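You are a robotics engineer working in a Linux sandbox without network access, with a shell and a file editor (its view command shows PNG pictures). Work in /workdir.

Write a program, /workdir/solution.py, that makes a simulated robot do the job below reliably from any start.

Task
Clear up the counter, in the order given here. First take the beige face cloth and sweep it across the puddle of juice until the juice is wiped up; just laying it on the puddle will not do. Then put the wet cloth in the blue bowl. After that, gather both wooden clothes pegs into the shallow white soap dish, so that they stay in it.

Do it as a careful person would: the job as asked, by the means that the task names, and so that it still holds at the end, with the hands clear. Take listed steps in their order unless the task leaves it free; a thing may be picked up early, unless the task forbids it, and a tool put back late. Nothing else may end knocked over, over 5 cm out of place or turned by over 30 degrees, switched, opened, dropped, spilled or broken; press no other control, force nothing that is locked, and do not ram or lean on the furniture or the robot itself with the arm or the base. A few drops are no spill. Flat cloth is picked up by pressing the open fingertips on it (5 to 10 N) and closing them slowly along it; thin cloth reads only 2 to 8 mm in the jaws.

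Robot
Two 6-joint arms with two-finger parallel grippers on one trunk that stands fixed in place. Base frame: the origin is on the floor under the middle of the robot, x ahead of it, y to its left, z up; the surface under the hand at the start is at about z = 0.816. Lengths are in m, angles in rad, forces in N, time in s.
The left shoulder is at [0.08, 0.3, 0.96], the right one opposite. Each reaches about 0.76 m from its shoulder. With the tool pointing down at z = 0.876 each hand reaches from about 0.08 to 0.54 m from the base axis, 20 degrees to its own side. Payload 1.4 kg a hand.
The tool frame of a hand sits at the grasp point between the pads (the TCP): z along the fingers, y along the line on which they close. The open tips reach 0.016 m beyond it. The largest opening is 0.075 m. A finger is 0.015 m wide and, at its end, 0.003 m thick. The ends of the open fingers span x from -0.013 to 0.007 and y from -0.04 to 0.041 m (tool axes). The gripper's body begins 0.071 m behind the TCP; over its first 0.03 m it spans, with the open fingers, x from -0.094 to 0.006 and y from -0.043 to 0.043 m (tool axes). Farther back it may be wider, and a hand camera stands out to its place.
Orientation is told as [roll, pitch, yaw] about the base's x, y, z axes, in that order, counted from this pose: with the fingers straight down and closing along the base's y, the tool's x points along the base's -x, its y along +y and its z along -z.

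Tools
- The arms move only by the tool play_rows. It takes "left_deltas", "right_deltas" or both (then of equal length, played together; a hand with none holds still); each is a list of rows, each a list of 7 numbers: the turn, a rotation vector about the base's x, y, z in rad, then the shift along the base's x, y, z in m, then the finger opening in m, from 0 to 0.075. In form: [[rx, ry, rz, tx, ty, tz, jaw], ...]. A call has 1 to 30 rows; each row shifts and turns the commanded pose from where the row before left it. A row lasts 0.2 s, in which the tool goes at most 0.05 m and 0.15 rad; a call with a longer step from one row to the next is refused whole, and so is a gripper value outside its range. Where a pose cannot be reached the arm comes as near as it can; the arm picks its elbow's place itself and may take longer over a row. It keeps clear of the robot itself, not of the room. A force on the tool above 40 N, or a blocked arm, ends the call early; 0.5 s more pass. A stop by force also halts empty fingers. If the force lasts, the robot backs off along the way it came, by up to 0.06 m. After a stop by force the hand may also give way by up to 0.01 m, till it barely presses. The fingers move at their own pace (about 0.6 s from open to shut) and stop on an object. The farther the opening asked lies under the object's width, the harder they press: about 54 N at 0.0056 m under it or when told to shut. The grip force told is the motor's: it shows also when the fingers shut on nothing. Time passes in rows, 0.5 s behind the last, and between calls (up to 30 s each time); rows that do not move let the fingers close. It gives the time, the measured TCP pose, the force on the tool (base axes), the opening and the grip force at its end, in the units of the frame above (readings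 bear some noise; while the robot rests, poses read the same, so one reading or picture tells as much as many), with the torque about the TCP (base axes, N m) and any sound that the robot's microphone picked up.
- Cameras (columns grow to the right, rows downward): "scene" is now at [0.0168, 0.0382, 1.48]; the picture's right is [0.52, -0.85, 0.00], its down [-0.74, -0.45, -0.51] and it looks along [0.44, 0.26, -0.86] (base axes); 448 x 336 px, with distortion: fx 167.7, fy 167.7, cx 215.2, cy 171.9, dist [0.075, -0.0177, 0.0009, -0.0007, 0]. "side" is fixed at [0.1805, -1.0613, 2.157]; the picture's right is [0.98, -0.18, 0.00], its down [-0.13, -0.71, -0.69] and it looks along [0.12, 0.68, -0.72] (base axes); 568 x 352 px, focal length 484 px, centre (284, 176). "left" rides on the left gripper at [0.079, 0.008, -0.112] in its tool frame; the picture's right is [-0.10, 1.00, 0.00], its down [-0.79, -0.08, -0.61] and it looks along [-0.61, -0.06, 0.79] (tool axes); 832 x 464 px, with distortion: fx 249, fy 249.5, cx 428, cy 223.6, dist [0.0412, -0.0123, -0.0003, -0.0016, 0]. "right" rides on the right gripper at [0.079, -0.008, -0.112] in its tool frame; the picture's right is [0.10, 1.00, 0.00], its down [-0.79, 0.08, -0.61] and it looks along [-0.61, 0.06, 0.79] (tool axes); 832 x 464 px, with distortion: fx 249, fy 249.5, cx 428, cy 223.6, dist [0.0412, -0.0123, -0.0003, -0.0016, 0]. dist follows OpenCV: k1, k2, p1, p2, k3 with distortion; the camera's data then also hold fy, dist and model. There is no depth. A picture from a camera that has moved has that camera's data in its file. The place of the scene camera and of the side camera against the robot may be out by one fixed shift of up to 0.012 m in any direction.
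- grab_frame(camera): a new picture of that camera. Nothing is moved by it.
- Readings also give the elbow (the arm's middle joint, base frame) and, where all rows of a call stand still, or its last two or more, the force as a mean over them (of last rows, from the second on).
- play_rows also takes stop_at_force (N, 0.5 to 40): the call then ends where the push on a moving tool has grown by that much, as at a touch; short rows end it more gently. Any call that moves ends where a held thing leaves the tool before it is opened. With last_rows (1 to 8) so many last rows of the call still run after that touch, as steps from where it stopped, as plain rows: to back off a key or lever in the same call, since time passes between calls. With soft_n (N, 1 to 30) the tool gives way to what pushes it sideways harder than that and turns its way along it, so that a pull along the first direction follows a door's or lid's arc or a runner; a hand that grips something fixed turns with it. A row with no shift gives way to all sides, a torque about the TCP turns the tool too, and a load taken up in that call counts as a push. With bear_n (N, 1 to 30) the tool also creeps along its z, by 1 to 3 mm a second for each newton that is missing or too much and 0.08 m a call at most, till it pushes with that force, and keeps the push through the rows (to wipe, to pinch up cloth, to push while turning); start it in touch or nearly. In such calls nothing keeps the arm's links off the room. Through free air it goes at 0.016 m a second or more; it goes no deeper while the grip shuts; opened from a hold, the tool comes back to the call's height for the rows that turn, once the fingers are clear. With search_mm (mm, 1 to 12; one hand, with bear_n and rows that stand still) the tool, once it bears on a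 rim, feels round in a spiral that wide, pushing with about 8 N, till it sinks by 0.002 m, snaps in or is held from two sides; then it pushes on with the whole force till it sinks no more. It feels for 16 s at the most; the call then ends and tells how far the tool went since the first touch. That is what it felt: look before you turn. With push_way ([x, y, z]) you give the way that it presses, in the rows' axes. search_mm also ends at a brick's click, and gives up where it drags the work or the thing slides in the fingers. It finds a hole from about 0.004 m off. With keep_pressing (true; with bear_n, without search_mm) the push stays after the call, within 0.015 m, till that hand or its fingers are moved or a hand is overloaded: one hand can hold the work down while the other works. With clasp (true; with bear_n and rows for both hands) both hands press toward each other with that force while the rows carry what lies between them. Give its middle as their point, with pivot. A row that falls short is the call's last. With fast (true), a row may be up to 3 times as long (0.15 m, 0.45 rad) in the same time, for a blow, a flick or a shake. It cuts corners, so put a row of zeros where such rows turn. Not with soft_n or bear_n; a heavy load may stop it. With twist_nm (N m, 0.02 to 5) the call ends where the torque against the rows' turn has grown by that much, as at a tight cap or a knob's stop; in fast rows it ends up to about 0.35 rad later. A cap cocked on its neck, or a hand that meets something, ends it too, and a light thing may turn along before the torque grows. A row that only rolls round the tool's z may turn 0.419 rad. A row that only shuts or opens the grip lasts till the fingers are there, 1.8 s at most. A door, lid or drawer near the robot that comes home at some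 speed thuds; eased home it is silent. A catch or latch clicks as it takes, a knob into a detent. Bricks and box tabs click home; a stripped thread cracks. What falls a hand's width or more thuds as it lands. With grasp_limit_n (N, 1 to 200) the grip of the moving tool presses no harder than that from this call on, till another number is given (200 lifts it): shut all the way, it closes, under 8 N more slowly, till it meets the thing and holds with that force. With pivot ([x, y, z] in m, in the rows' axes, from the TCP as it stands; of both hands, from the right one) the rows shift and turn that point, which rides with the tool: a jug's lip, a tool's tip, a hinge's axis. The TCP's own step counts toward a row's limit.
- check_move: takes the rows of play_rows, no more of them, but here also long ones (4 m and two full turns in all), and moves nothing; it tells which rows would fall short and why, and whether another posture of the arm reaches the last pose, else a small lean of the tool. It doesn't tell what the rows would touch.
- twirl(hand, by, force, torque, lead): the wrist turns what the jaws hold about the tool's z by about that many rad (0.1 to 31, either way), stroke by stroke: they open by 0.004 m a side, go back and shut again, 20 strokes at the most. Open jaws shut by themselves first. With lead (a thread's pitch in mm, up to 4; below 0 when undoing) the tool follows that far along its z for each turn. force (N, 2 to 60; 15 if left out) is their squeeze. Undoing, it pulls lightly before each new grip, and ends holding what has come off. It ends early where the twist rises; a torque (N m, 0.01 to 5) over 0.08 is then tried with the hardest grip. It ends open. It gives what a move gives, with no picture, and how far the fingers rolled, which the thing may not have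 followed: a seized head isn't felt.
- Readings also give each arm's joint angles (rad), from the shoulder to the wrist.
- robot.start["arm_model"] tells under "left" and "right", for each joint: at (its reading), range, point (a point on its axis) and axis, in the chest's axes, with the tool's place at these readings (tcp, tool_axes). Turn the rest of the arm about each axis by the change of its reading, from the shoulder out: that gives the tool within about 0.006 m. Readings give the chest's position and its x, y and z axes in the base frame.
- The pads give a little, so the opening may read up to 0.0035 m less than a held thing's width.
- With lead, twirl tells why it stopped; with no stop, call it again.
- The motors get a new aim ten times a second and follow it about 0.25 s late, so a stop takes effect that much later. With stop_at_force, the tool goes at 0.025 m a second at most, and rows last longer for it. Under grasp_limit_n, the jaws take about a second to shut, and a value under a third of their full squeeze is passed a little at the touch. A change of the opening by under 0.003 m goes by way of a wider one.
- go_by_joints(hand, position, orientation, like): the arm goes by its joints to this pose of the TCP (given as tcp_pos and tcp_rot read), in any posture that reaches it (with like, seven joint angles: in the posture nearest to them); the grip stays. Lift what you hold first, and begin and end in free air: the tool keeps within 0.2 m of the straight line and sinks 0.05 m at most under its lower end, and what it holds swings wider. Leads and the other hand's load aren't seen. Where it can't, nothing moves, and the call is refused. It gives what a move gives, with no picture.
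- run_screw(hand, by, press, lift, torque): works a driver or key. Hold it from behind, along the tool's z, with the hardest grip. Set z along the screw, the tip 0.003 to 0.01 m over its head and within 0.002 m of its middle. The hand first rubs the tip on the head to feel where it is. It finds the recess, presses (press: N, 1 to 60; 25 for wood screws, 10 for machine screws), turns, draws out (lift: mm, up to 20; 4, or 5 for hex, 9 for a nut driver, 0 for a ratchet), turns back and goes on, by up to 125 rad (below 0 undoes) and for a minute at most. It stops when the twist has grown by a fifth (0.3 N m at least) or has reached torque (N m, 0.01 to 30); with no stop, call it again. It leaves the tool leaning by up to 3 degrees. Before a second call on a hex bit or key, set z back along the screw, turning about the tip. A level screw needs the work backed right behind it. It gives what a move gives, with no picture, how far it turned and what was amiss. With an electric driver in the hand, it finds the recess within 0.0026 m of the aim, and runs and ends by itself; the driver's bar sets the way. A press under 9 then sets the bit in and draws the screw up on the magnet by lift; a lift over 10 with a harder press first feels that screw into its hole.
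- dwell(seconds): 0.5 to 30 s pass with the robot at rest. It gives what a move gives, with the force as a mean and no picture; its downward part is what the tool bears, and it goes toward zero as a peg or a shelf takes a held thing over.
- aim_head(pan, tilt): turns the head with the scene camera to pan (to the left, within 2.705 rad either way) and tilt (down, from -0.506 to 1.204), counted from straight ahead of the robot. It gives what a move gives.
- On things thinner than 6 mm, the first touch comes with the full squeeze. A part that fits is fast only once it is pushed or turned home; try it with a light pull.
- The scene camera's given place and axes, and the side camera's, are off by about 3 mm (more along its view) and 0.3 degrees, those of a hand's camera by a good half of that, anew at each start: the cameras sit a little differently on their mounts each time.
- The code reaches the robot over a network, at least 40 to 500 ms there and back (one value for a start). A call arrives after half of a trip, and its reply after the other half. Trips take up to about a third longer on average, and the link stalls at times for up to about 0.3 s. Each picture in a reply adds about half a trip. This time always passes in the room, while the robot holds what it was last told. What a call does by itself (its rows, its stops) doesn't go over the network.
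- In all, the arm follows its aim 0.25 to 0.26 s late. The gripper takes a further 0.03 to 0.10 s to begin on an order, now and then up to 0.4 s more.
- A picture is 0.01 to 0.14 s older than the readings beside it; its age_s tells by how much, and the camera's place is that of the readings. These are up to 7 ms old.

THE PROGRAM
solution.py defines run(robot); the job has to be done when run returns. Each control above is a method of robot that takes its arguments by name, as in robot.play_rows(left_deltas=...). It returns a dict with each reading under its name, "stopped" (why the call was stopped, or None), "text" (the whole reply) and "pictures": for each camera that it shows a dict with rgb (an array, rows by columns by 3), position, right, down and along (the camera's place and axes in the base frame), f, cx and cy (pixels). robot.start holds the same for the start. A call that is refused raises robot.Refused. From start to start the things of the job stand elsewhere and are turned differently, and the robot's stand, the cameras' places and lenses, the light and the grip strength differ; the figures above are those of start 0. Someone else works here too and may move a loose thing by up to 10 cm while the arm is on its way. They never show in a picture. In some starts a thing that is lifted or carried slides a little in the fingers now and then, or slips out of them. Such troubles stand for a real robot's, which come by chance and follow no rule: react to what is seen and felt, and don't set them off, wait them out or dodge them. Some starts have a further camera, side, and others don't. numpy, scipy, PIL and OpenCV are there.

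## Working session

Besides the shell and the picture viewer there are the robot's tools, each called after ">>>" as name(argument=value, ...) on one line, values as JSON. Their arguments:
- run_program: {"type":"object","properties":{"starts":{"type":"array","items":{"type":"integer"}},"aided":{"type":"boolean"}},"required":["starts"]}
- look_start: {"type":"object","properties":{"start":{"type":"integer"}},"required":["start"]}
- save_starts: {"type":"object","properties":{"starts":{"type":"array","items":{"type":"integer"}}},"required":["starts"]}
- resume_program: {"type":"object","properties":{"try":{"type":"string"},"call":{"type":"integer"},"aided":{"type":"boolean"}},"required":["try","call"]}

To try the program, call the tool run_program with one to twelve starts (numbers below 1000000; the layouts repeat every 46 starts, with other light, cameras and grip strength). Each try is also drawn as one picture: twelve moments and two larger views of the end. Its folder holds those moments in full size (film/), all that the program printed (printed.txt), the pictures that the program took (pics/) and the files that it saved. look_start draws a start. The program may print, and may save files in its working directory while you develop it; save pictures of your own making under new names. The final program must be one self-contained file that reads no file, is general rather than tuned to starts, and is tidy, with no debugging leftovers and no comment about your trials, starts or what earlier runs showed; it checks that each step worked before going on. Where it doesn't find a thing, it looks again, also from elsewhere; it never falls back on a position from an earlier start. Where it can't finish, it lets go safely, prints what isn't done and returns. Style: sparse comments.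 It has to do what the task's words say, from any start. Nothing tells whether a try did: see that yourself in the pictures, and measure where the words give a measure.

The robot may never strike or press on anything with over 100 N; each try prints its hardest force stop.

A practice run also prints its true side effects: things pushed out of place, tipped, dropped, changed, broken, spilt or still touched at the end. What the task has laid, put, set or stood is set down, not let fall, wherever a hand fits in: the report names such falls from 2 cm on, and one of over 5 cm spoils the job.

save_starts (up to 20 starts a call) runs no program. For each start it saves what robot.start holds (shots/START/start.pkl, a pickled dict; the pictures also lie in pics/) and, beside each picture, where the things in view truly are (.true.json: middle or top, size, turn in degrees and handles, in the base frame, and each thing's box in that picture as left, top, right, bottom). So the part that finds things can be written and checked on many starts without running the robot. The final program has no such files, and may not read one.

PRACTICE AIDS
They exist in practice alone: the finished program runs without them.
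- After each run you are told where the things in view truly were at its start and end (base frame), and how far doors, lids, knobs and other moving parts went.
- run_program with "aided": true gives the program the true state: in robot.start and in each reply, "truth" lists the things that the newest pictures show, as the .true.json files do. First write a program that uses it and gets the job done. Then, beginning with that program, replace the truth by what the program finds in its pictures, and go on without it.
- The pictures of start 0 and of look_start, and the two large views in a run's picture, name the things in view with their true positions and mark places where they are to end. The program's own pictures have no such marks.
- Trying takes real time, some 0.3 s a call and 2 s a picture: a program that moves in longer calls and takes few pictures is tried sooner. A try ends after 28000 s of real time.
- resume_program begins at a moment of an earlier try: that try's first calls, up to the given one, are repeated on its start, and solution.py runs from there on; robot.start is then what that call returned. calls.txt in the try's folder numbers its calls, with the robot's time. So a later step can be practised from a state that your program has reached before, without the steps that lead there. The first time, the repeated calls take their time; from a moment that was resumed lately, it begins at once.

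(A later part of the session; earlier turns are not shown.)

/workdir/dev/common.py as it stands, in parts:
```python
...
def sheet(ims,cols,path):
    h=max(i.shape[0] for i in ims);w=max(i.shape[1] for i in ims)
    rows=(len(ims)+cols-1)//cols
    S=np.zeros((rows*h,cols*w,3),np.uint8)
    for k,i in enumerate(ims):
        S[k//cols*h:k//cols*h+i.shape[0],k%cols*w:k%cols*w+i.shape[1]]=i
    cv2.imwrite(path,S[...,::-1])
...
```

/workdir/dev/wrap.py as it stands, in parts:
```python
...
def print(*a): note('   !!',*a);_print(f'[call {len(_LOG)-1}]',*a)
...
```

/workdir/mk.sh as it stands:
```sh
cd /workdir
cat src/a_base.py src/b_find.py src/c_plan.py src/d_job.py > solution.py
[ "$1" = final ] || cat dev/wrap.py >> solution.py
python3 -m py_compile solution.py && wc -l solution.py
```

>>> run_program(starts=[1084,1085,1086,1087,1088,1089,1090,1091,1092,1093,1094,1095])

```text
start 1084: the program ran to its end; ended at 242 s after 85 calls; force stops 0; side effects: none; picture: runs/031_start1084/film.png
truly, at the start (base frame, m): face cloth middle [0.765, 0.328, 0.82]; small plastic bowl middle [0.515, -0.022, 0.852], turned 31.0 degrees; clothes peg middle [0.468, 0.297, 0.821], turned -75.0 degrees; soap dish middle [0.449, 0.439, 0.828], turned -174.0 degrees; clothes peg middle [0.47, 0.173, 0.821], turned 109.0 degrees; top towel drawer middle [0.593, 0.244, 0.657], slid to 0.0 (shut 0.0, open 0.4); nail brush middle [0.73, 0.13, 0.833], turned -5.0 degrees; sponge middle [0.73, 0.02, 0.832]; left cupboard door middle [0.409, -0.241, 0.443], turned to 0.0 degrees (shut 0.0, open 95.0)
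truly, at the end (base frame, m): face cloth middle [0.512, -0.015, 0.849]; small plastic bowl middle [0.515, -0.022, 0.852], turned 31.0 degrees; clothes peg middle [0.457, 0.419, 0.83], turned 18.0 degrees; soap dish middle [0.449, 0.437, 0.828], turned -175.0 degrees; clothes peg middle [0.452, 0.45, 0.83], turned -173.0 degrees; nail brush middle [0.73, 0.13, 0.833], turned -5.0 degrees; left cupboard door middle [0.409, -0.241, 0.443], turned to 0.0 degrees (shut 0.0, open 95.0)
truly, parts that move: top towel drawer slides from 0 (shut) to 400 (open) mm: 0 at the start, 0 to 0 on the way, 0 at the end; left cupboard door turns from 0 (shut) to 95 (open) degrees: 0 at the start, 0 to 0 on the way, 0 at the end; shower gel bottle flip lid turns from 0 (shut) to 150 (open) degrees: -0 at the start, -0 to -0 on the way, -0 at the end; conditioner bottle flip lid turns from 0 (shut) to 150 (open) degrees: -0 at the start, -0 to -0 on the way, -0 at the end; cream cleaner flip lid turns from 0 (shut) to 150 (open) degrees: -0 at the start, -0 to -0 on the way, -0 at the end; second towel drawer slides from 0 (shut) to 400 (open) mm: 0 at the start, 0 to 0 on the way, 0 at the end

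start 1085: the program ran to its end; ended at 233 s after 85 calls; force stops 0; side effects: none; picture: runs/031_start1085/film.png
truly, at the start (base frame, m): face cloth middle [0.765, 0.328, 0.82]; small plastic bowl middle [0.508, 0.039, 0.852], turned 76.0 degrees; clothes peg middle [0.471, 0.26, 0.821], turned 102.0 degrees; soap dish middle [0.505, 0.395, 0.828], turned -86.0 degrees; clothes peg middle [0.405, 0.219, 0.821], turned 153.0 degrees; top towel drawer middle [0.593, 0.244, 0.657], slid to 0.0 (shut 0.0, open 0.4); nail brush middle [0.73, 0.13, 0.833], turned -5.0 degrees; sponge middle [0.73, 0.02, 0.832]; left cupboard door middle [0.409, -0.241, 0.443], turned to 0.0 degrees (shut 0.0, open 95.0)
truly, at the end (base frame, m): face cloth middle [0.501, 0.04, 0.849]; small plastic bowl middle [0.508, 0.039, 0.852], turned 75.0 degrees; clothes peg middle [0.495, 0.399, 0.83], turned 78.0 degrees; soap dish middle [0.503, 0.395, 0.828], turned -86.0 degrees; clothes peg middle [0.519, 0.39, 0.83], turned -102.0 degrees; nail brush middle [0.73, 0.13, 0.833], turned -5.0 degrees; left cupboard door middle [0.409, -0.241, 0.443], turned to 0.0 degrees (shut 0.0, open 95.0)
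truly, parts that move: top towel drawer slides from 0 (shut) to 400 (open) mm: 0 at the start, 0 to 0 on the way, 0 at the end; left cupboard door turns from 0 (shut) to 95 (open) degrees: 0 at the start, 0 to 0 on the way, 0 at the end; shower gel bottle flip lid turns from 0 (shut) to 150 (open) degrees: -0 at the start, -0 to -0 on the way, -0 at the end; conditioner bottle flip lid turns from 0 (shut) to 150 (open) degrees: -0 at the start, -0 to -0 on the way, -0 at the end; cream cleaner flip lid turns from 0 (shut) to 150 (open) degrees: -0 at the start, -0 to -0 on the way, -0 at the end; second towel drawer slides from 0 (shut) to 400 (open) mm: 0 at the start, 0 to 0 on the way, 0 at the end; spray bottle trigger turns from 0 (shut) to 20 (open) degrees: -0 at the start, -0 to -0 on the way, -0 at the end

start 1086: the program ran to its end; ended at 215 s after 87 calls; force stops 0; side effects: none; picture: runs/031_start1086/film.png
truly, at the start (base frame, m): face cloth middle [0.765, 0.378, 0.82]; small plastic bowl middle [0.541, 0.011, 0.852], turned -104.0 degrees; clothes peg middle [0.428, 0.429, 0.821], turned -121.0 degrees; soap dish middle [0.531, 0.468, 0.828], turned -178.0 degrees; clothes peg middle [0.453, 0.187, 0.821], turned -94.0 degrees; top towel drawer middle [0.593, 0.294, 0.657], slid to 0.0 (shut 0.0, open 0.4); nail brush middle [0.73, 0.18, 0.833], turned -5.0 degrees; sponge middle [0.73, 0.07, 0.832]
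truly, at the end (base frame, m): face cloth middle [0.54, 0.005, 0.848]; small plastic bowl middle [0.541, 0.011, 0.852], turned -104.0 degrees; clothes peg middle [0.534, 0.496, 0.829], turned 175.0 degrees; soap dish middle [0.531, 0.47, 0.828], turned -177.0 degrees; clothes peg middle [0.528, 0.462, 0.83], turned -10.0 degrees; nail brush middle [0.73, 0.18, 0.833], turned -5.0 degrees; sponge middle [0.73, 0.07, 0.832]
truly, parts that move: top towel drawer slides from 0 (shut) to 400 (open) mm: 0 at the start, 0 to 0 on the way, 0 at the end; shower gel bottle flip lid turns from 0 (shut) to 150 (open) degrees: -0 at the start, -0 to -0 on the way, -0 at the end; conditioner bottle flip lid turns from 0 (shut) to 150 (open) degrees: -0 at the start, -0 to -0 on the way, -0 at the end; cream cleaner flip lid turns from 0 (shut) to 150 (open) degrees: -0 at the start, -0 to -0 on the way, -0 at the end; second towel drawer slides from 0 (shut) to 400 (open) mm: 0 at the start, 0 to 0 on the way, 0 at the end

start 1087: the program ran to its end; ended at 249 s after 94 calls; force stops 0; side effects: none; picture: runs/031_start1087/film.png
truly, at the start (base frame, m): face cloth middle [0.765, 0.328, 0.82]; small plastic bowl middle [0.529, -0.053, 0.852], turned -150.0 degrees; clothes peg middle [0.397, 0.27, 0.821], turned 87.0 degrees; soap dish middle [0.44, 0.408, 0.828], turned -39.0 degrees; clothes peg middle [0.446, 0.176, 0.821], turned -94.0 degrees; top towel drawer middle [0.593, 0.244, 0.657], slid to 0.0 (shut 0.0, open 0.4); nail brush middle [0.73, 0.13, 0.833], turned -5.0 degrees; sponge middle [0.73, 0.02, 0.832]; left cupboard door middle [0.409, -0.241, 0.443], turned to 0.0 degrees (shut 0.0, open 95.0)
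truly, at the end (base frame, m): face cloth middle [0.533, -0.061, 0.852]; small plastic bowl middle [0.529, -0.053, 0.852], turned -150.0 degrees; clothes peg middle [0.451, 0.429, 0.83], turned 155.0 degrees; soap dish middle [0.442, 0.411, 0.828], turned -39.0 degrees; clothes peg middle [0.435, 0.402, 0.83], turned -25.0 degrees; nail brush middle [0.73, 0.13, 0.833], turned -5.0 degrees; left cupboard door middle [0.409, -0.241, 0.443], turned to 0.0 degrees (shut 0.0, open 95.0)
truly, parts that move: top towel drawer slides from 0 (shut) to 400 (open) mm: 0 at the start, 0 to 0 on the way, 0 at the end; left cupboard door turns from 0 (shut) to 95 (open) degrees: 0 at the start, 0 to 0 on the way, 0 at the end; shower gel bottle flip lid turns from 0 (shut) to 150 (open) degrees: -0 at the start, -0 to -0 on the way, -0 at the end; conditioner bottle flip lid turns from 0 (shut) to 150 (open) degrees: -0 at the start, -0 to -0 on the way, -0 at the end; second towel drawer slides from 0 (shut) to 400 (open) mm: 0 at the start, 0 to 0 on the way, 0 at the end; cream cleaner flip lid turns from 0 (shut) to 150 (open) degrees: -0 at the start, -0 to -0 on the way, -0 at the end; spray bottle trigger turns from 0 (shut) to 20 (open) degrees: -0 at the start, -0 to -0 on the way, -0 at the end
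Setback: the fingers did not shut on the peg alone

start 1088: the program ran to its end; ended at 214 s after 86 calls; force stops 0; side effects: none; picture: runs/031_start1088/film.png
truly, at the start (base frame, m): face cloth middle [0.765, 0.378, 0.82]; small plastic bowl middle [0.484, 0.054, 0.852], turned 92.0 degrees; clothes peg middle [0.454, 0.314, 0.821], turned -171.0 degrees; soap dish middle [0.449, 0.436, 0.828], turned 87.0 degrees; clothes peg middle [0.482, 0.199, 0.821], turned 100.0 degrees; top towel drawer middle [0.593, 0.294, 0.657], slid to 0.0 (shut 0.0, open 0.4); nail brush middle [0.73, 0.18, 0.833], turned -5.0 degrees; sponge middle [0.73, 0.07, 0.832]
truly, at the end (base frame, m): face cloth middle [0.475, 0.051, 0.849]; small plastic bowl middle [0.484, 0.054, 0.852], turned 92.0 degrees; clothes peg middle [0.442, 0.444, 0.83], turned -105.0 degrees; soap dish middle [0.45, 0.436, 0.828], turned 86.0 degrees; clothes peg middle [0.469, 0.433, 0.83], turned -107.0 degrees; nail brush middle [0.73, 0.18, 0.833], turned -5.0 degrees; sponge middle [0.73, 0.07, 0.832]
truly, parts that move: top towel drawer slides from 0 (shut) to 400 (open) mm: 0 at the start, 0 to 0 on the way, 0 at the end; shower gel bottle flip lid turns from 0 (shut) to 150 (open) degrees: -0 at the start, -0 to -0 on the way, -0 at the end; conditioner bottle flip lid turns from 0 (shut) to 150 (open) degrees: -0 at the start, -0 to -0 on the way, -0 at the end; cream cleaner flip lid turns from 0 (shut) to 150 (open) degrees: -0 at the start, -0 to -0 on the way, -0 at the end; second towel drawer slides from 0 (shut) to 400 (open) mm: 0 at the start, 0 to 0 on the way, 0 at the end; spray bottle trigger turns from 0 (shut) to 20 (open) degrees: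 -0 at the start, -0 to -0 on the way, -0 at the end

start 1089: the program ran to its end; ended at 224 s after 86 calls; force stops 0; side effects: none; picture: runs/031_start1089/film.png
truly, at the start (base frame, m): face cloth middle [0.765, 0.378, 0.82]; small plastic bowl middle [0.509, 0.035, 0.852], turned -3.0 degrees; clothes peg middle [0.387, 0.355, 0.821], turned 95.0 degrees; soap dish middle [0.573, 0.427, 0.828], turned 106.0 degrees; clothes peg middle [0.498, 0.157, 0.821], turned 162.0 degrees; top towel drawer middle [0.593, 0.294, 0.657], slid to 0.0 (shut 0.0, open 0.4); nail brush middle [0.73, 0.18, 0.833], turned -5.0 degrees; sponge middle [0.73, 0.07, 0.832]
truly, at the end (base frame, m): face cloth middle [0.5, 0.019, 0.85]; small plastic bowl middle [0.509, 0.035, 0.852], turned -3.0 degrees; clothes peg middle [0.592, 0.435, 0.832], turned -88.0 degrees; soap dish middle [0.573, 0.427, 0.828], turned 106.0 degrees; clothes peg middle [0.563, 0.426, 0.83], turned -88.0 degrees; nail brush middle [0.73, 0.18, 0.833], turned -5.0 degrees; sponge middle [0.73, 0.07, 0.832]
truly, parts that move: top towel drawer slides from 0 (shut) to 400 (open) mm: 0 at the start, 0 to 0 on the way, 0 at the end; shower gel bottle flip lid turns from 0 (shut) to 150 (open) degrees: -0 at the start, -0 to -0 on the way, -0 at the end; cream cleaner flip lid turns from 0 (shut) to 150 (open) degrees: -0 at the start, -0 to -0 on the way, -0 at the end; conditioner bottle flip lid turns from 0 (shut) to 150 (open) degrees: -0 at the start, -0 to -0 on the way, -0 at the end; second towel drawer slides from 0 (shut) to 400 (open) mm: 0 at the start, 0 to 0 on the way, 0 at the end; spray bottle trigger turns from 0 (shut) to 20 (open) degrees: -0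 at the start, -0 to -0 on the way, -0 at the end
Setback: the fingers did not shut on the peg alone

start 1090: the program ran to its end; ended at 219 s after 85 calls; force stops 0; side effects: none; picture: runs/031_start1090/film.png
truly, at the start (base frame, m): face cloth middle [0.765, 0.278, 0.82]; small plastic bowl middle [0.532, -0.075, 0.852], turned 35.0 degrees; clothes peg middle [0.46, 0.244, 0.821], turned 27.0 degrees; soap dish middle [0.449, 0.373, 0.828], turned -143.0 degrees; clothes peg middle [0.453, 0.145, 0.821], turned -100.0 degrees; top towel drawer middle [0.593, 0.194, 0.657], slid to 0.0 (shut 0.0, open 0.4); nail brush middle [0.73, 0.08, 0.833], turned -5.0 degrees; sponge middle [0.73, -0.03, 0.832]; left cupboard door middle [0.409, -0.291, 0.443], turned to 0.0 degrees (shut 0.0, open 95.0)
truly, at the end (base frame, m): face cloth middle [0.533, -0.058, 0.85]; small plastic bowl middle [0.532, -0.075, 0.852], turned 35.0 degrees; clothes peg middle [0.45, 0.365, 0.83], turned 23.0 degrees; soap dish middle [0.449, 0.373, 0.828], turned -143.0 degrees; clothes peg middle [0.435, 0.394, 0.829], turned 38.0 degrees; sponge middle [0.73, -0.03, 0.832]; nail brush middle [0.73, 0.08, 0.833], turned -5.0 degrees; left cupboard door middle [0.409, -0.291, 0.443], turned to 0.0 degrees (shut 0.0, open 95.0)
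truly, parts that move: top towel drawer slides from 0 (shut) to 400 (open) mm: 0 at the start, 0 to 0 on the way, 0 at the end; left cupboard door turns from 0 (shut) to 95 (open) degrees: 0 at the start, 0 to 0 on the way, 0 at the end; shower gel bottle flip lid turns from 0 (shut) to 150 (open) degrees: -0 at the start, -0 to -0 on the way, -0 at the end; conditioner bottle flip lid turns from 0 (shut) to 150 (open) degrees: -0 at the start, -0 to -0 on the way, -0 at the end; cream cleaner flip lid turns from 0 (shut) to 150 (open) degrees: -0 at the start, -0 to -0 on the way, -0 at the end; second towel drawer slides from 0 (shut) to 400 (open) mm: 0 at the start, 0 to 0 on the way, 0 at the end; spray bottle trigger turns from 0 (shut) to 20 (open) degrees: -0 at the start, -0 to -0 on the way, -0 at the end

start 1091: the program ran to its end; ended at 703 s after 230 calls; force stops 1, the hardest at 40 N; side effects: none; picture: runs/031_start1091/film.png
truly, at the start (base frame, m): face cloth middle [0.715, 0.328, 0.82]; small plastic bowl middle [0.52, 0.05, 0.852], turned -90.0 degrees; clothes peg middle [0.364, 0.348, 0.821], turned -61.0 degrees; soap dish middle [0.509, 0.39, 0.828], turned 2.0 degrees; clothes peg middle [0.4, 0.065, 0.821], turned 70.0 degrees; top towel drawer middle [0.543, 0.244, 0.657], slid to 0.0 (shut 0.0, open 0.4); nail brush middle [0.68, 0.13, 0.833], turned -5.0 degrees; sponge middle [0.68, 0.02, 0.832]; left cupboard door middle [0.359, -0.241, 0.443], turned to 0.0 degrees (shut 0.0, open 95.0)
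truly, at the end (base frame, m): face cloth middle [0.515, 0.042, 0.847]; small plastic bowl middle [0.52, 0.05, 0.852], turned -90.0 degrees; clothes peg middle [0.504, 0.382, 0.83], turned -6.0 degrees; soap dish middle [0.509, 0.387, 0.828], turned 2.0 degrees; clothes peg middle [0.507, 0.048, 0.864], turned -31.0 degrees; nail brush middle [0.68, 0.13, 0.833], turned -5.0 degrees; sponge middle [0.68, 0.02, 0.832]; top towel drawer middle [0.543, 0.244, 0.657], slid to 0.0 (shut 0.0, open 0.4); left cupboard door middle [0.359, -0.241, 0.443], turned to 0.0 degrees (shut 0.0, open 95.0)
truly, parts that move: top towel drawer slides from 0 (shut) to 400 (open) mm: 0 at the start, 0 to 0 on the way, 0 at the end; left cupboard door turns from 0 (shut) to 95 (open) degrees: 0 at the start, 0 to 0 on the way, 0 at the end; shower gel bottle flip lid turns from 0 (shut) to 150 (open) degrees: -0 at the start, -0 to -0 on the way, -0 at the end; conditioner bottle flip lid turns from 0 (shut) to 150 (open) degrees: -0 at the start, -0 to -0 on the way, -0 at the end; cream cleaner flip lid turns from 0 (shut) to 150 (open) degrees: -0 at the start, -0 to -0 on the way, -0 at the end; second towel drawer slides from 0 (shut) to 400 (open) mm: 0 at the start, 0 to 0 on the way, 0 at the end
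Setback: a move was cut short (stopped in row 1 (left hand): the force on the tool passed its limit at 40 N (the readings are from after the stop); the commanded pose is now the measured one)
Setback: a peg is not in sight
Setback: a peg is not in sight
Setback: a peg is not in sight
Setback: a peg is not in sight
Setback: a peg is not in sight
Setback: a peg is not in sight
Setback: a peg is not in sight
Setback: a peg is not in sight
Setback: a peg is not in sight
Setback: a peg is not in sight
Not done: the pegs are not both in the dish

start 1092: the program ran to its end; ended at 218 s after 83 calls; force stops 0; side effects: none; picture: runs/031_start1092/film.png
truly, at the start (base frame, m): face cloth middle [0.765, 0.328, 0.82]; small plastic bowl middle [0.487, -0.036, 0.852], turned 52.0 degrees; clothes peg middle [0.527, 0.322, 0.821], turned -10.0 degrees; soap dish middle [0.553, 0.413, 0.828], turned -94.0 degrees; clothes peg middle [0.423, 0.283, 0.821], turned 11.0 degrees; top towel drawer middle [0.593, 0.244, 0.657], slid to 0.0 (shut 0.0, open 0.4); nail brush middle [0.73, 0.13, 0.833], turned -5.0 degrees; sponge middle [0.73, 0.02, 0.832]; left cupboard door middle [0.409, -0.241, 0.443], turned to 0.0 degrees (shut 0.0, open 95.0)
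truly, at the end (base frame, m): face cloth middle [0.49, -0.041, 0.85]; small plastic bowl middle [0.487, -0.036, 0.852], turned 52.0 degrees; clothes peg middle [0.538, 0.414, 0.83], turned 66.0 degrees; soap dish middle [0.553, 0.413, 0.828], turned -94.0 degrees; clothes peg middle [0.568, 0.403, 0.83], turned 66.0 degrees; nail brush middle [0.73, 0.13, 0.833], turned -5.0 degrees; left cupboard door middle [0.409, -0.241, 0.443], turned to 0.0 degrees (shut 0.0, open 95.0)
truly, parts that move: top towel drawer slides from 0 (shut) to 400 (open) mm: 0 at the start, 0 to 0 on the way, 0 at the end; left cupboard door turns from 0 (shut) to 95 (open) degrees: 0 at the start, 0 to 0 on the way, 0 at the end; shower gel bottle flip lid turns from 0 (shut) to 150 (open) degrees: -0 at the start, -0 to -0 on the way, -0 at the end; second towel drawer slides from 0 (shut) to 400 (open) mm: 0 at the start, 0 to 0 on the way, 0 at the end; conditioner bottle flip lid turns from 0 (shut) to 150 (open) degrees: -0 at the start, -0 to -0 on the way, -0 at the end; cream cleaner flip lid turns from 0 (shut) to 150 (open) degrees: -0 at the start, -0 to -0 on the way, -0 at the end; spray bottle trigger turns from 0 (shut) to 20 (open) degrees: -0 at the start, -0 to -0 on the way, -0 at the end

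start 1093: the program ran to its end; ended at 246 s after 89 calls; force stops 0; side effects: none; picture: runs/031_start1093/film.png
truly, at the start (base frame, m): face cloth middle [0.765, 0.328, 0.82]; small plastic bowl middle [0.483, 0.013, 0.852], turned -108.0 degrees; clothes peg middle [0.462, 0.195, 0.821], turned 69.0 degrees; soap dish middle [0.548, 0.46, 0.828], turned 43.0 degrees; clothes peg middle [0.419, 0.287, 0.821], turned -107.0 degrees; top towel drawer middle [0.593, 0.244, 0.657], slid to 0.0 (shut 0.0, open 0.4); nail brush middle [0.73, 0.13, 0.833], turned -5.0 degrees; sponge middle [0.73, 0.02, 0.832]; left cupboard door middle [0.409, -0.241, 0.443], turned to 0.0 degrees (shut 0.0, open 95.0)
truly, at the end (base frame, m): face cloth middle [0.482, 0.01, 0.848]; small plastic bowl middle [0.483, 0.013, 0.852], turned -108.0 degrees; clothes peg middle [0.535, 0.48, 0.83], turned -148.0 degrees; soap dish middle [0.547, 0.46, 0.828], turned 43.0 degrees; clothes peg middle [0.55, 0.451, 0.83], turned -150.0 degrees; nail brush middle [0.73, 0.13, 0.833], turned -5.0 degrees; left cupboard door middle [0.409, -0.241, 0.443], turned to 0.0 degrees (shut 0.0, open 95.0)
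truly, parts that move: top towel drawer slides from 0 (shut) to 400 (open) mm: 0 at the start, 0 to 0 on the way, 0 at the end; left cupboard door turns from 0 (shut) to 95 (open) degrees: 0 at the start, 0 to 0 on the way, 0 at the end; shower gel bottle flip lid turns from 0 (shut) to 150 (open) degrees: -0 at the start, -0 to -0 on the way, -0 at the end; conditioner bottle flip lid turns from 0 (shut) to 150 (open) degrees: -0 at the start, -0 to -0 on the way, -0 at the end; cream cleaner flip lid turns from 0 (shut) to 150 (open) degrees: -0 at the start, -0 to -0 on the way, -0 at the end; second towel drawer slides from 0 (shut) to 400 (open) mm: 0 at the start, 0 to 0 on the way, 0 at the end

start 1094: the program ran to its end; ended at 222 s after 89 calls; force stops 0; side effects: none; picture: runs/031_start1094/film.png
truly, at the start (base frame, m): face cloth middle [0.765, 0.328, 0.82]; small plastic bowl middle [0.543, 0.017, 0.852], turned -167.0 degrees; clothes peg middle [0.428, 0.322, 0.821], turned -174.0 degrees; soap dish middle [0.475, 0.463, 0.828], turned -31.0 degrees; clothes peg middle [0.439, 0.195, 0.821], turned 66.0 degrees; top towel drawer middle [0.593, 0.244, 0.657], slid to 0.0 (shut 0.0, open 0.4); nail brush middle [0.73, 0.13, 0.833], turned -5.0 degrees; sponge middle [0.73, 0.02, 0.832]; left cupboard door middle [0.409, -0.241, 0.443], turned to 0.0 degrees (shut 0.0, open 95.0)
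truly, at the end (base frame, m): face cloth middle [0.552, 0.016, 0.848]; small plastic bowl middle [0.543, 0.017, 0.852], turned -167.0 degrees; clothes peg middle [0.481, 0.476, 0.83], turned 166.0 degrees; soap dish middle [0.475, 0.462, 0.828], turned -32.0 degrees; clothes peg middle [0.468, 0.452, 0.83], turned -15.0 degrees; nail brush middle [0.73, 0.13, 0.833], turned -5.0 degrees; left cupboard door middle [0.409, -0.241, 0.443], turned to 0.0 degrees (shut 0.0, open 95.0)
truly, parts that move: top towel drawer slides from 0 (shut) to 400 (open) mm: 0 at the start, 0 to 0 on the way, 0 at the end; left cupboard door turns from 0 (shut) to 95 (open) degrees: 0 at the start, 0 to 0 on the way, 0 at the end; shower gel bottle flip lid turns from 0 (shut) to 150 (open) degrees: -0 at the start, -0 to -0 on the way, -0 at the end; conditioner bottle flip lid turns from 0 (shut) to 150 (open) degrees: -0 at the start, -0 to -0 on the way, -0 at the end; cream cleaner flip lid turns from 0 (shut) to 150 (open) degrees: -0 at the start, -0 to -0 on the way, -0 at the end; second towel drawer slides from 0 (shut) to 400 (open) mm: 0 at the start, 0 to 0 on the way, 0 at the end

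start 1095: the program ran to its end; ended at 181 s after 72 calls; force stops 0; side effects: none; picture: runs/031_start1095/film.png
truly, at the start (base frame, m): face cloth middle [0.715, 0.328, 0.82]; small plastic bowl middle [0.426, -0.054, 0.852], turned -26.0 degrees; clothes peg middle [0.389, 0.273, 0.821], turned 107.0 degrees; soap dish middle [0.414, 0.438, 0.828], turned -126.0 degrees; clothes peg middle [0.385, 0.131, 0.821], turned 166.0 degrees; top towel drawer middle [0.543, 0.244, 0.657], slid to 0.0 (shut 0.0, open 0.4); nail brush middle [0.68, 0.13, 0.833], turned -5.0 degrees; sponge middle [0.68, 0.02, 0.832]; left cupboard door middle [0.359, -0.241, 0.443], turned to 0.0 degrees (shut 0.0, open 95.0)
truly, at the end (base frame, m): face cloth middle [0.418, -0.046, 0.851]; small plastic bowl middle [0.426, -0.054, 0.852], turned -26.0 degrees; clothes peg middle [0.419, 0.427, 0.83], turned -147.0 degrees; soap dish middle [0.413, 0.439, 0.828], turned -126.0 degrees; clothes peg middle [0.408, 0.452, 0.83], turned -146.0 degrees; nail brush middle [0.68, 0.13, 0.833], turned -5.0 degrees; sponge middle [0.68, 0.02, 0.832]; left cupboard door middle [0.359, -0.241, 0.443], turned to 0.0 degrees (shut 0.0, open 95.0)
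truly, parts that move: top towel drawer slides from 0 (shut) to 400 (open) mm: 0 at the start, 0 to 0 on the way, 0 at the end; left cupboard door turns from 0 (shut) to 95 (open) degrees: 0 at the start, 0 to 0 on the way, 0 at the end; shower gel bottle flip lid turns from 0 (shut) to 150 (open) degrees: -0 at the start, -0 to -0 on the way, -0 at the end; conditioner bottle flip lid turns from 0 (shut) to 150 (open) degrees: -0 at the start, -0 to -0 on the way, -0 at the end; cream cleaner flip lid turns from 0 (shut) to 150 (open) degrees: -0 at the start, -0 to -0 on the way, -0 at the end; second towel drawer slides from 0 (shut) to 400 (open) mm: 0 at the start, 0 to 0 on the way, 0 at the end; spray bottle trigger turns from 0 (shut) to 20 (open) degrees: -0 at the start, -0 to -0 on the way, -0 at the end
```

```bash
cd /workdir; sed -n '52,92p' runs/031_start1091/calls.txt | cut -c1-150; ls runs/031_start1091/pics | head -50 | paste -sd' '; ls runs/031_start1091/film
```

```text
52 142.6 s play_rows
53 142.6 s grab_frame
54 150.0 s play_rows
55 150.1 s grab_frame
56 157.6 s play_rows
57 157.7 s grab_frame
58 169.2 s play_rows
59 169.3 s grab_frame
60 171.5 s play_rows
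61 172.3 s play_rows
62 173.0 s play_rows
63 173.8 s play_rows
64 175.4 s play_rows
65 176.2 s play_rows
66 177.7 s play_rows
67 179.5 s play_rows
68 183.6 s play_rows
69 183.6 s grab_frame
70 186.3 s play_rows
71 187.1 s play_rows
72 187.9 s play_rows
73 189.5 s play_rows
74 190.3 s play_rows
75 191.0 s play_rows
76 192.2 s play_rows
77 194.0 s play_rows
78 197.3 s play_rows
79 198.3 s play_rows
80 198.4 s grab_frame
81 204.5 s play_rows
82 204.6 s grab_frame
83 211.3 s play_rows
84 211.4 s grab_frame
85 219.8 s play_rows
86 219.9 s grab_frame
87 228.1 s play_rows
88 228.2 s grab_frame
89 236.1 s play_rows
90 236.2 s grab_frame
91 242.0 s play_rows
92 244.1 s play_rows
000_left.json 000_left.png 000_right.json 000_right.png 000_scene.json 000_scene.png 000_side.json 000_side.png 003_left.json 003_left.png 006_left.json 006_left.png 009_left.json 009_left.png 012_left.json 012_left.png 030_left.json 030_left.png 034_left.json 034_left.png 037_left.json 037_left.png 039_left.json 039_left.png 045_left.json 045_left.png 048_left.json 048_left.png 051_left.json 051_left.png 062_left.json 062_left.png 064_left.json 064_left.png 067_left.json 067_left.png 070_left.json 070_left.png 072_left.json 072_left.png 075_left.json 075_left.png 078_left.json 078_left.png 089_left.json 089_left.png 101_left.json 101_left.png 104_left.json 104_left.png
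00_0s.png
01_36s.png
02_63s.png
03_95s.png
04_135s.png
05_180s.png
06_220s.png
07_283s.png
08_359s.png
09_453s.png
10_571s.png
11_703s.png
```

View /workdir/runs/031_start1091/film.png

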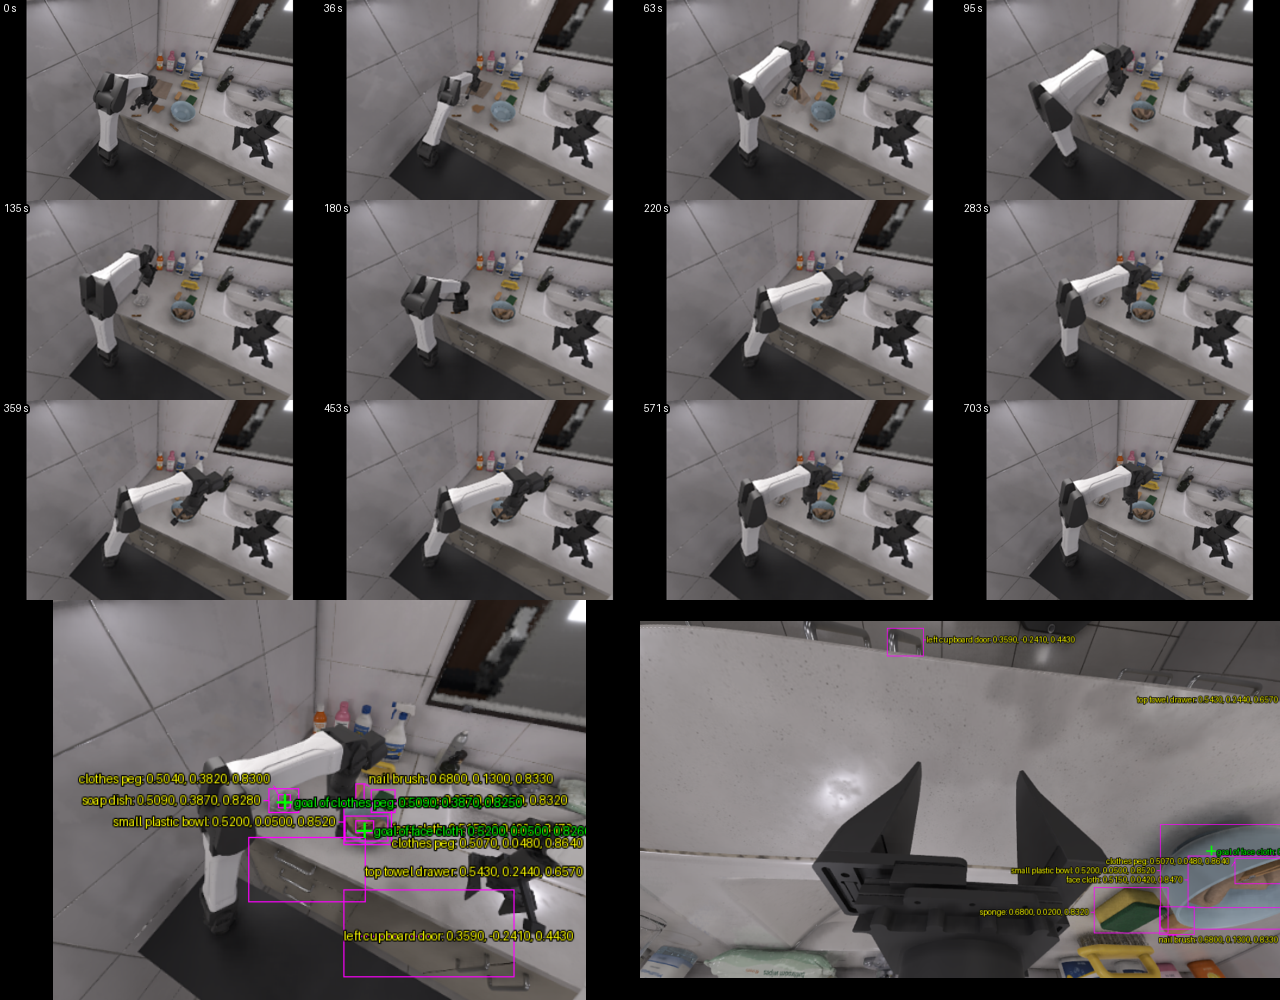

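```bash
cd /workdir; sed -n '28,52p' runs/031_start1091/calls.txt | paste -sd'|' | sed 's/play_rows/p/g; s/grab_frame/G/g'; cd dev; python3 -c "
from common import *
ims=[]
for n in ('039','045','048','051','062','064','067','070','072'):
    im=cv2.imread(f'/workdir/runs/031_start1091/pics/{n}_left.png')[::-1,::-1,::-1];im=cv2.resize(im,None,fx=.6,fy=.6,interpolation=cv2.INTER_AREA).copy();cv2.putText(im,n,(3,14),0,.5,(255,255,0));ims.append(im)
sheet(ims,3,'a.png')"; cd ..; sh mk.sh
```

```text
28 81.9 s p|29 82.0 s G|30 83.4 s p|31 86.1 s p|32 88.7 s p|33 89.7 s p|34 89.7 s G|35 95.4 s p|36 95.4 s G|37 105.1 s p|38 105.2 s G|39 107.3 s p|40 108.9 s p|41 109.7 s p|42 116.5 s p|43 117.4 s p|44 119.3 s p|45 121.9 s p|46 122.9 s p|47 123.0 s G|48 128.0 s p|49 128.1 s G|50 134.7 s p|51 134.7 s G|52 142.6 s p
1284 solution.py
```

View /workdir/dev/a.png

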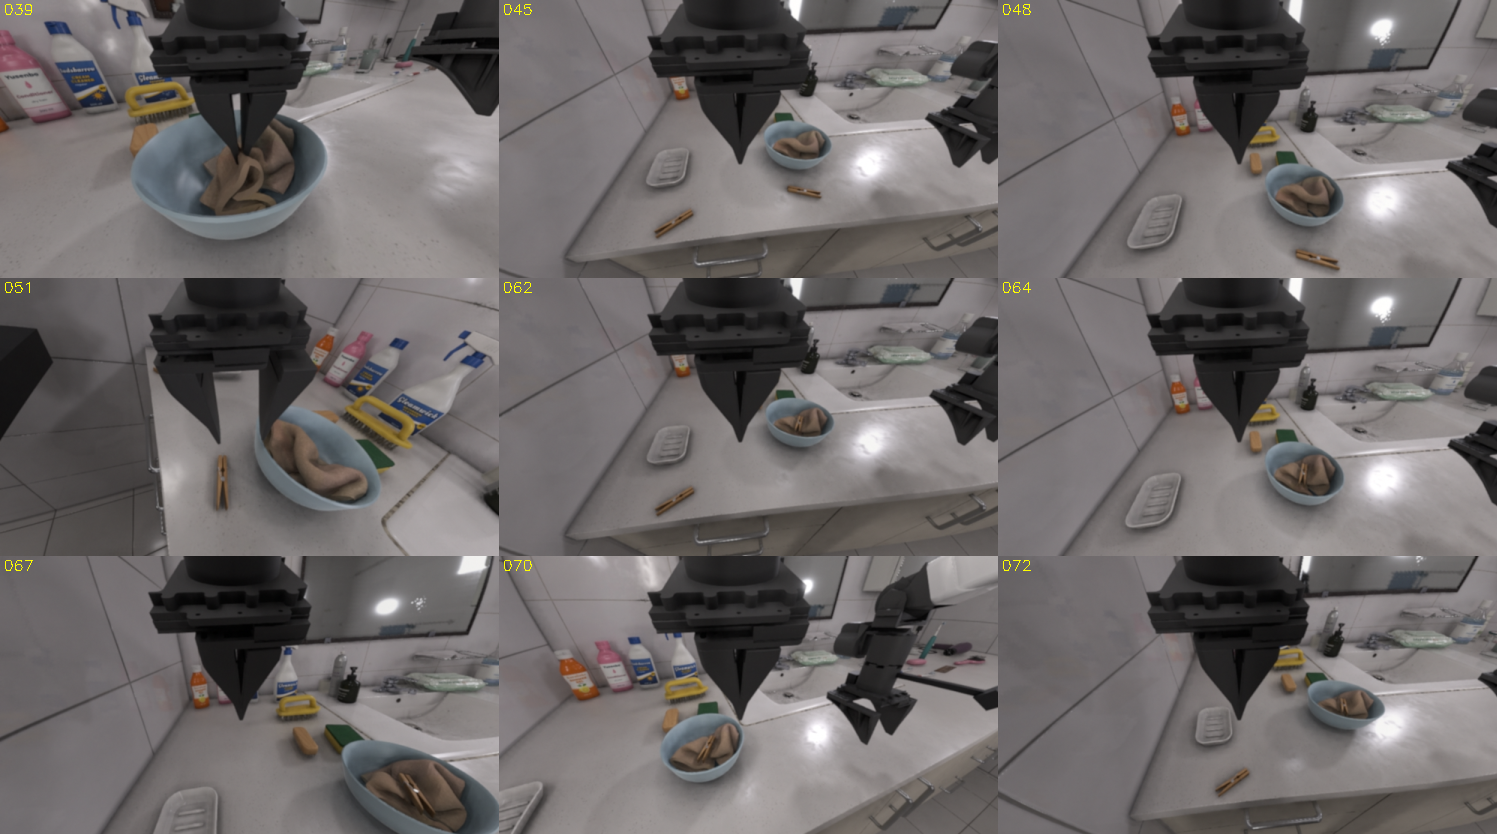

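>>> run_program(starts=[1091])

```text
start 1091: the program ran to its end; ended at 262 s after 106 calls; force stops 0; side effects: none; picture: runs/032_start1091/film.png
truly, at the start (base frame, m): face cloth middle [0.715, 0.328, 0.82]; small plastic bowl middle [0.52, 0.05, 0.852], turned -90.0 degrees; clothes peg middle [0.364, 0.348, 0.821], turned -61.0 degrees; soap dish middle [0.509, 0.39, 0.828], turned 2.0 degrees; clothes peg middle [0.4, 0.065, 0.821], turned 70.0 degrees; top towel drawer middle [0.543, 0.244, 0.657], slid to 0.0 (shut 0.0, open 0.4); nail brush middle [0.68, 0.13, 0.833], turned -5.0 degrees; sponge middle [0.68, 0.02, 0.832]; left cupboard door middle [0.359, -0.241, 0.443], turned to 0.0 degrees (shut 0.0, open 95.0)
truly, at the end (base frame, m): face cloth middle [0.508, 0.048, 0.854]; small plastic bowl middle [0.52, 0.05, 0.852], turned -90.0 degrees; clothes peg middle [0.514, 0.378, 0.83], turned 12.0 degrees; soap dish middle [0.509, 0.39, 0.828], turned 2.0 degrees; clothes peg middle [0.507, 0.404, 0.83], turned 12.0 degrees; nail brush middle [0.68, 0.13, 0.833], turned -5.0 degrees; sponge middle [0.68, 0.02, 0.832]; left cupboard door middle [0.359, -0.241, 0.443], turned to 0.0 degrees (shut 0.0, open 95.0)
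truly, parts that move: top towel drawer slides from 0 (shut) to 400 (open) mm: 0 at the start, 0 to 0 on the way, 0 at the end; left cupboard door turns from 0 (shut) to 95 (open) degrees: 0 at the start, 0 to 0 on the way, 0 at the end; shower gel bottle flip lid turns from 0 (shut) to 150 (open) degrees: -0 at the start, -0 to -0 on the way, -0 at the end; conditioner bottle flip lid turns from 0 (shut) to 150 (open) degrees: -0 at the start, -0 to -0 on the way, -0 at the end; cream cleaner flip lid turns from 0 (shut) to 150 (open) degrees: -0 at the start, -0 to -0 on the way, -0 at the end; second towel drawer slides from 0 (shut) to 400 (open) mm: 0 at the start, 0 to 0 on the way, 0 at the end
[call 81] Setback: the fingers did not shut on the peg alone
```

```bash
cd /workdir; cat > solution.py <<'E'
def run(robot):
    print("\n".join(l for l in robot.start["text"].split("\n") if not l.startswith(("right", "chest", "head")))[:900])
E
head -c 600 runs/031_start1091/calls.txt | head -4
```

```text
1 2.6 s play_rows
2 3.8 s play_rows
3 3.9 s grab_frame
4 9.7 s play_rows
```

>>> resume_program(try="031_start1091", call=40)

```text
start 1091: the program ran to its end; ended at 105 s after 0 calls; force stops 0; side effects: none; picture: runs/033_start1091/film.png
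truly, at the start (base frame, m): face cloth middle [0.715, 0.328, 0.82]; small plastic bowl middle [0.52, 0.05, 0.852], turned -90.0 degrees; clothes peg middle [0.364, 0.348, 0.821], turned -61.0 degrees; soap dish middle [0.509, 0.39, 0.828], turned 2.0 degrees; clothes peg middle [0.4, 0.065, 0.821], turned 70.0 degrees; top towel drawer middle [0.543, 0.244, 0.657], slid to 0.0 (shut 0.0, open 0.4); nail brush middle [0.68, 0.13, 0.833], turned -5.0 degrees; sponge middle [0.68, 0.02, 0.832]; left cupboard door middle [0.359, -0.241, 0.443], turned to 0.0 degrees (shut 0.0, open 95.0)
truly, at the end (base frame, m): face cloth middle [0.515, 0.036, 0.85]; small plastic bowl middle [0.52, 0.05, 0.852], turned -90.0 degrees; clothes peg middle [0.364, 0.348, 0.821], turned -61.0 degrees; soap dish middle [0.509, 0.39, 0.828], turned 2.0 degrees; clothes peg middle [0.4, 0.065, 0.821], turned 70.0 degrees; sponge middle [0.68, 0.02, 0.832]; nail brush middle [0.68, 0.13, 0.833], turned -5.0 degrees; top towel drawer middle [0.543, 0.244, 0.657], slid to 0.0 (shut 0.0, open 0.4); scrubbing brush middle [0.84, 0.073, 0.858], turned -85.0 degrees; left cupboard door middle [0.359, -0.241, 0.443], turned to 0.0 degrees (shut 0.0, open 95.0)
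truly, parts that move: top towel drawer slides from 0 (shut) to 400 (open) mm: 0 at the start, 0 to 0 on the way, 0 at the end; left cupboard door turns from 0 (shut) to 95 (open) degrees: 0 at the start, 0 to 0 on the way, 0 at the end; shower gel bottle flip lid turns from 0 (shut) to 150 (open) degrees: -0 at the start, -0 to -0 on the way, -0 at the end; conditioner bottle flip lid turns from 0 (shut) to 150 (open) degrees: -0 at the start, -0 to -0 on the way, -0 at the end; cream cleaner flip lid turns from 0 (shut) to 150 (open) degrees: -0 at the start, -0 to -0 on the way, -0 at the end; second towel drawer slides from 0 (shut) to 400 (open) mm: 0 at the start, 0 to 0 on the way, 0 at the end
time_s: 104.6
left_tcp_pos: [0.3985, 0.0641, 0.8373]
left_tcp_rot: [-0.272, -0.121, 1.295]
left_wrist_force: [-1.5, 1.7, 7.0]
left_wrist_torque: [0.0, 0.18, -0.05]
left_opening: 0.04
left_finger_force: 0.1
left_joint angles: [0.586, 0.421, 0.0, 1.918, 0.576, 1.765, 1.843]
left_elbow: [0.1649, 0.2283, 1.2015]
left joints allow a turn about the tool's z of: [4.014, -0.175]
```

>>> resume_program(try="031_start1091", call=41)

```text
start 1091: the program ran to its end; ended at 106 s after 0 calls; force stops 0; side effects: clothes peg is still touched; picture: runs/034_start1091/film.png
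truly, at the start (base frame, m): face cloth middle [0.715, 0.328, 0.82]; small plastic bowl middle [0.52, 0.05, 0.852], turned -90.0 degrees; clothes peg middle [0.364, 0.348, 0.821], turned -61.0 degrees; soap dish middle [0.509, 0.39, 0.828], turned 2.0 degrees; clothes peg middle [0.4, 0.065, 0.821], turned 70.0 degrees; top towel drawer middle [0.543, 0.244, 0.657], slid to 0.0 (shut 0.0, open 0.4); nail brush middle [0.68, 0.13, 0.833], turned -5.0 degrees; sponge middle [0.68, 0.02, 0.832]; left cupboard door middle [0.359, -0.241, 0.443], turned to 0.0 degrees (shut 0.0, open 95.0)
truly, at the end (base frame, m): face cloth middle [0.515, 0.036, 0.85]; small plastic bowl middle [0.52, 0.05, 0.852], turned -90.0 degrees; clothes peg middle [0.364, 0.348, 0.821], turned -61.0 degrees; soap dish middle [0.509, 0.39, 0.828], turned 2.0 degrees; clothes peg middle [0.401, 0.065, 0.822], turned 69.0 degrees; sponge middle [0.68, 0.02, 0.832]; nail brush middle [0.68, 0.13, 0.833], turned -5.0 degrees; top towel drawer middle [0.543, 0.244, 0.657], slid to 0.0 (shut 0.0, open 0.4); scrubbing brush middle [0.84, 0.073, 0.858], turned -85.0 degrees; left cupboard door middle [0.359, -0.241, 0.443], turned to 0.0 degrees (shut 0.0, open 95.0)
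truly, parts that move: top towel drawer slides from 0 (shut) to 400 (open) mm: 0 at the start, 0 to 0 on the way, 0 at the end; left cupboard door turns from 0 (shut) to 95 (open) degrees: 0 at the start, 0 to 0 on the way, 0 at the end
time_s: 106.2
left_tcp_pos: [0.3975, 0.0646, 0.8347]
left_tcp_rot: [-0.265, -0.124, 1.29]
left_wrist_force: [-1.2, 1.1, 5.1]
left_mean force: [-1.47, 1.02, 6.22]
left_wrist_torque: [0.02, 0.11, -0.04]
left_opening: 0.011
left_finger_force: 58.1
left_joint angles: [0.586, 0.428, 0.0, 1.92, 0.574, 1.765, 1.838]
left_elbow: [0.1692, 0.229, 1.1982]
left joints allow a turn about the tool's z of: [4.014, -0.175]
```

>>> resume_program(try="031_start1091", call=42)

```text
start 1091: the program ran to its end; ended at 113 s after 0 calls; force stops 0; side effects: clothes peg is still touched; flannel is still touched; picture: runs/035_start1091/film.png
truly, at the start (base frame, m): face cloth middle [0.715, 0.328, 0.82]; small plastic bowl middle [0.52, 0.05, 0.852], turned -90.0 degrees; clothes peg middle [0.364, 0.348, 0.821], turned -61.0 degrees; soap dish middle [0.509, 0.39, 0.828], turned 2.0 degrees; clothes peg middle [0.4, 0.065, 0.821], turned 70.0 degrees; top towel drawer middle [0.543, 0.244, 0.657], slid to 0.0 (shut 0.0, open 0.4); nail brush middle [0.68, 0.13, 0.833], turned -5.0 degrees; sponge middle [0.68, 0.02, 0.832]; left cupboard door middle [0.359, -0.241, 0.443], turned to 0.0 degrees (shut 0.0, open 95.0)
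truly, at the end (base frame, m): face cloth middle [0.516, 0.036, 0.848]; small plastic bowl middle [0.52, 0.05, 0.852], turned -90.0 degrees; clothes peg middle [0.364, 0.348, 0.821], turned -61.0 degrees; soap dish middle [0.509, 0.39, 0.828], turned 2.0 degrees; clothes peg middle [0.501, 0.047, 0.857], turned -28.0 degrees; sponge middle [0.68, 0.02, 0.832]; nail brush middle [0.68, 0.13, 0.833], turned -5.0 degrees; top towel drawer middle [0.543, 0.244, 0.657], slid to 0.0 (shut 0.0, open 0.4); scrubbing brush middle [0.84, 0.073, 0.858], turned -85.0 degrees; left cupboard door middle [0.359, -0.241, 0.443], turned to 0.0 degrees (shut 0.0, open 95.0)
truly, parts that move: top towel drawer slides from 0 (shut) to 400 (open) mm: 0 at the start, 0 to 0 on the way, 0 at the end; left cupboard door turns from 0 (shut) to 95 (open) degrees: 0 at the start, 0 to 0 on the way, 0 at the end
time_s: 112.9
left_tcp_pos: [0.4968, 0.0514, 0.8703]
left_tcp_rot: [-0.045, -0.353, -0.436]
left_wrist_force: [4.8, -2.6, 1.7]
left_wrist_torque: [0.04, 0.05, -0.02]
left_opening: 0.0111
left_finger_force: 57.8
left_joint angles: [0.504, 0.805, 0.0, 1.134, 0.848, 1.55, 0.065]
left_elbow: [0.2419, 0.1973, 1.1435]
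left joints allow a turn about the tool's z of: [2.094, -1.92]
```

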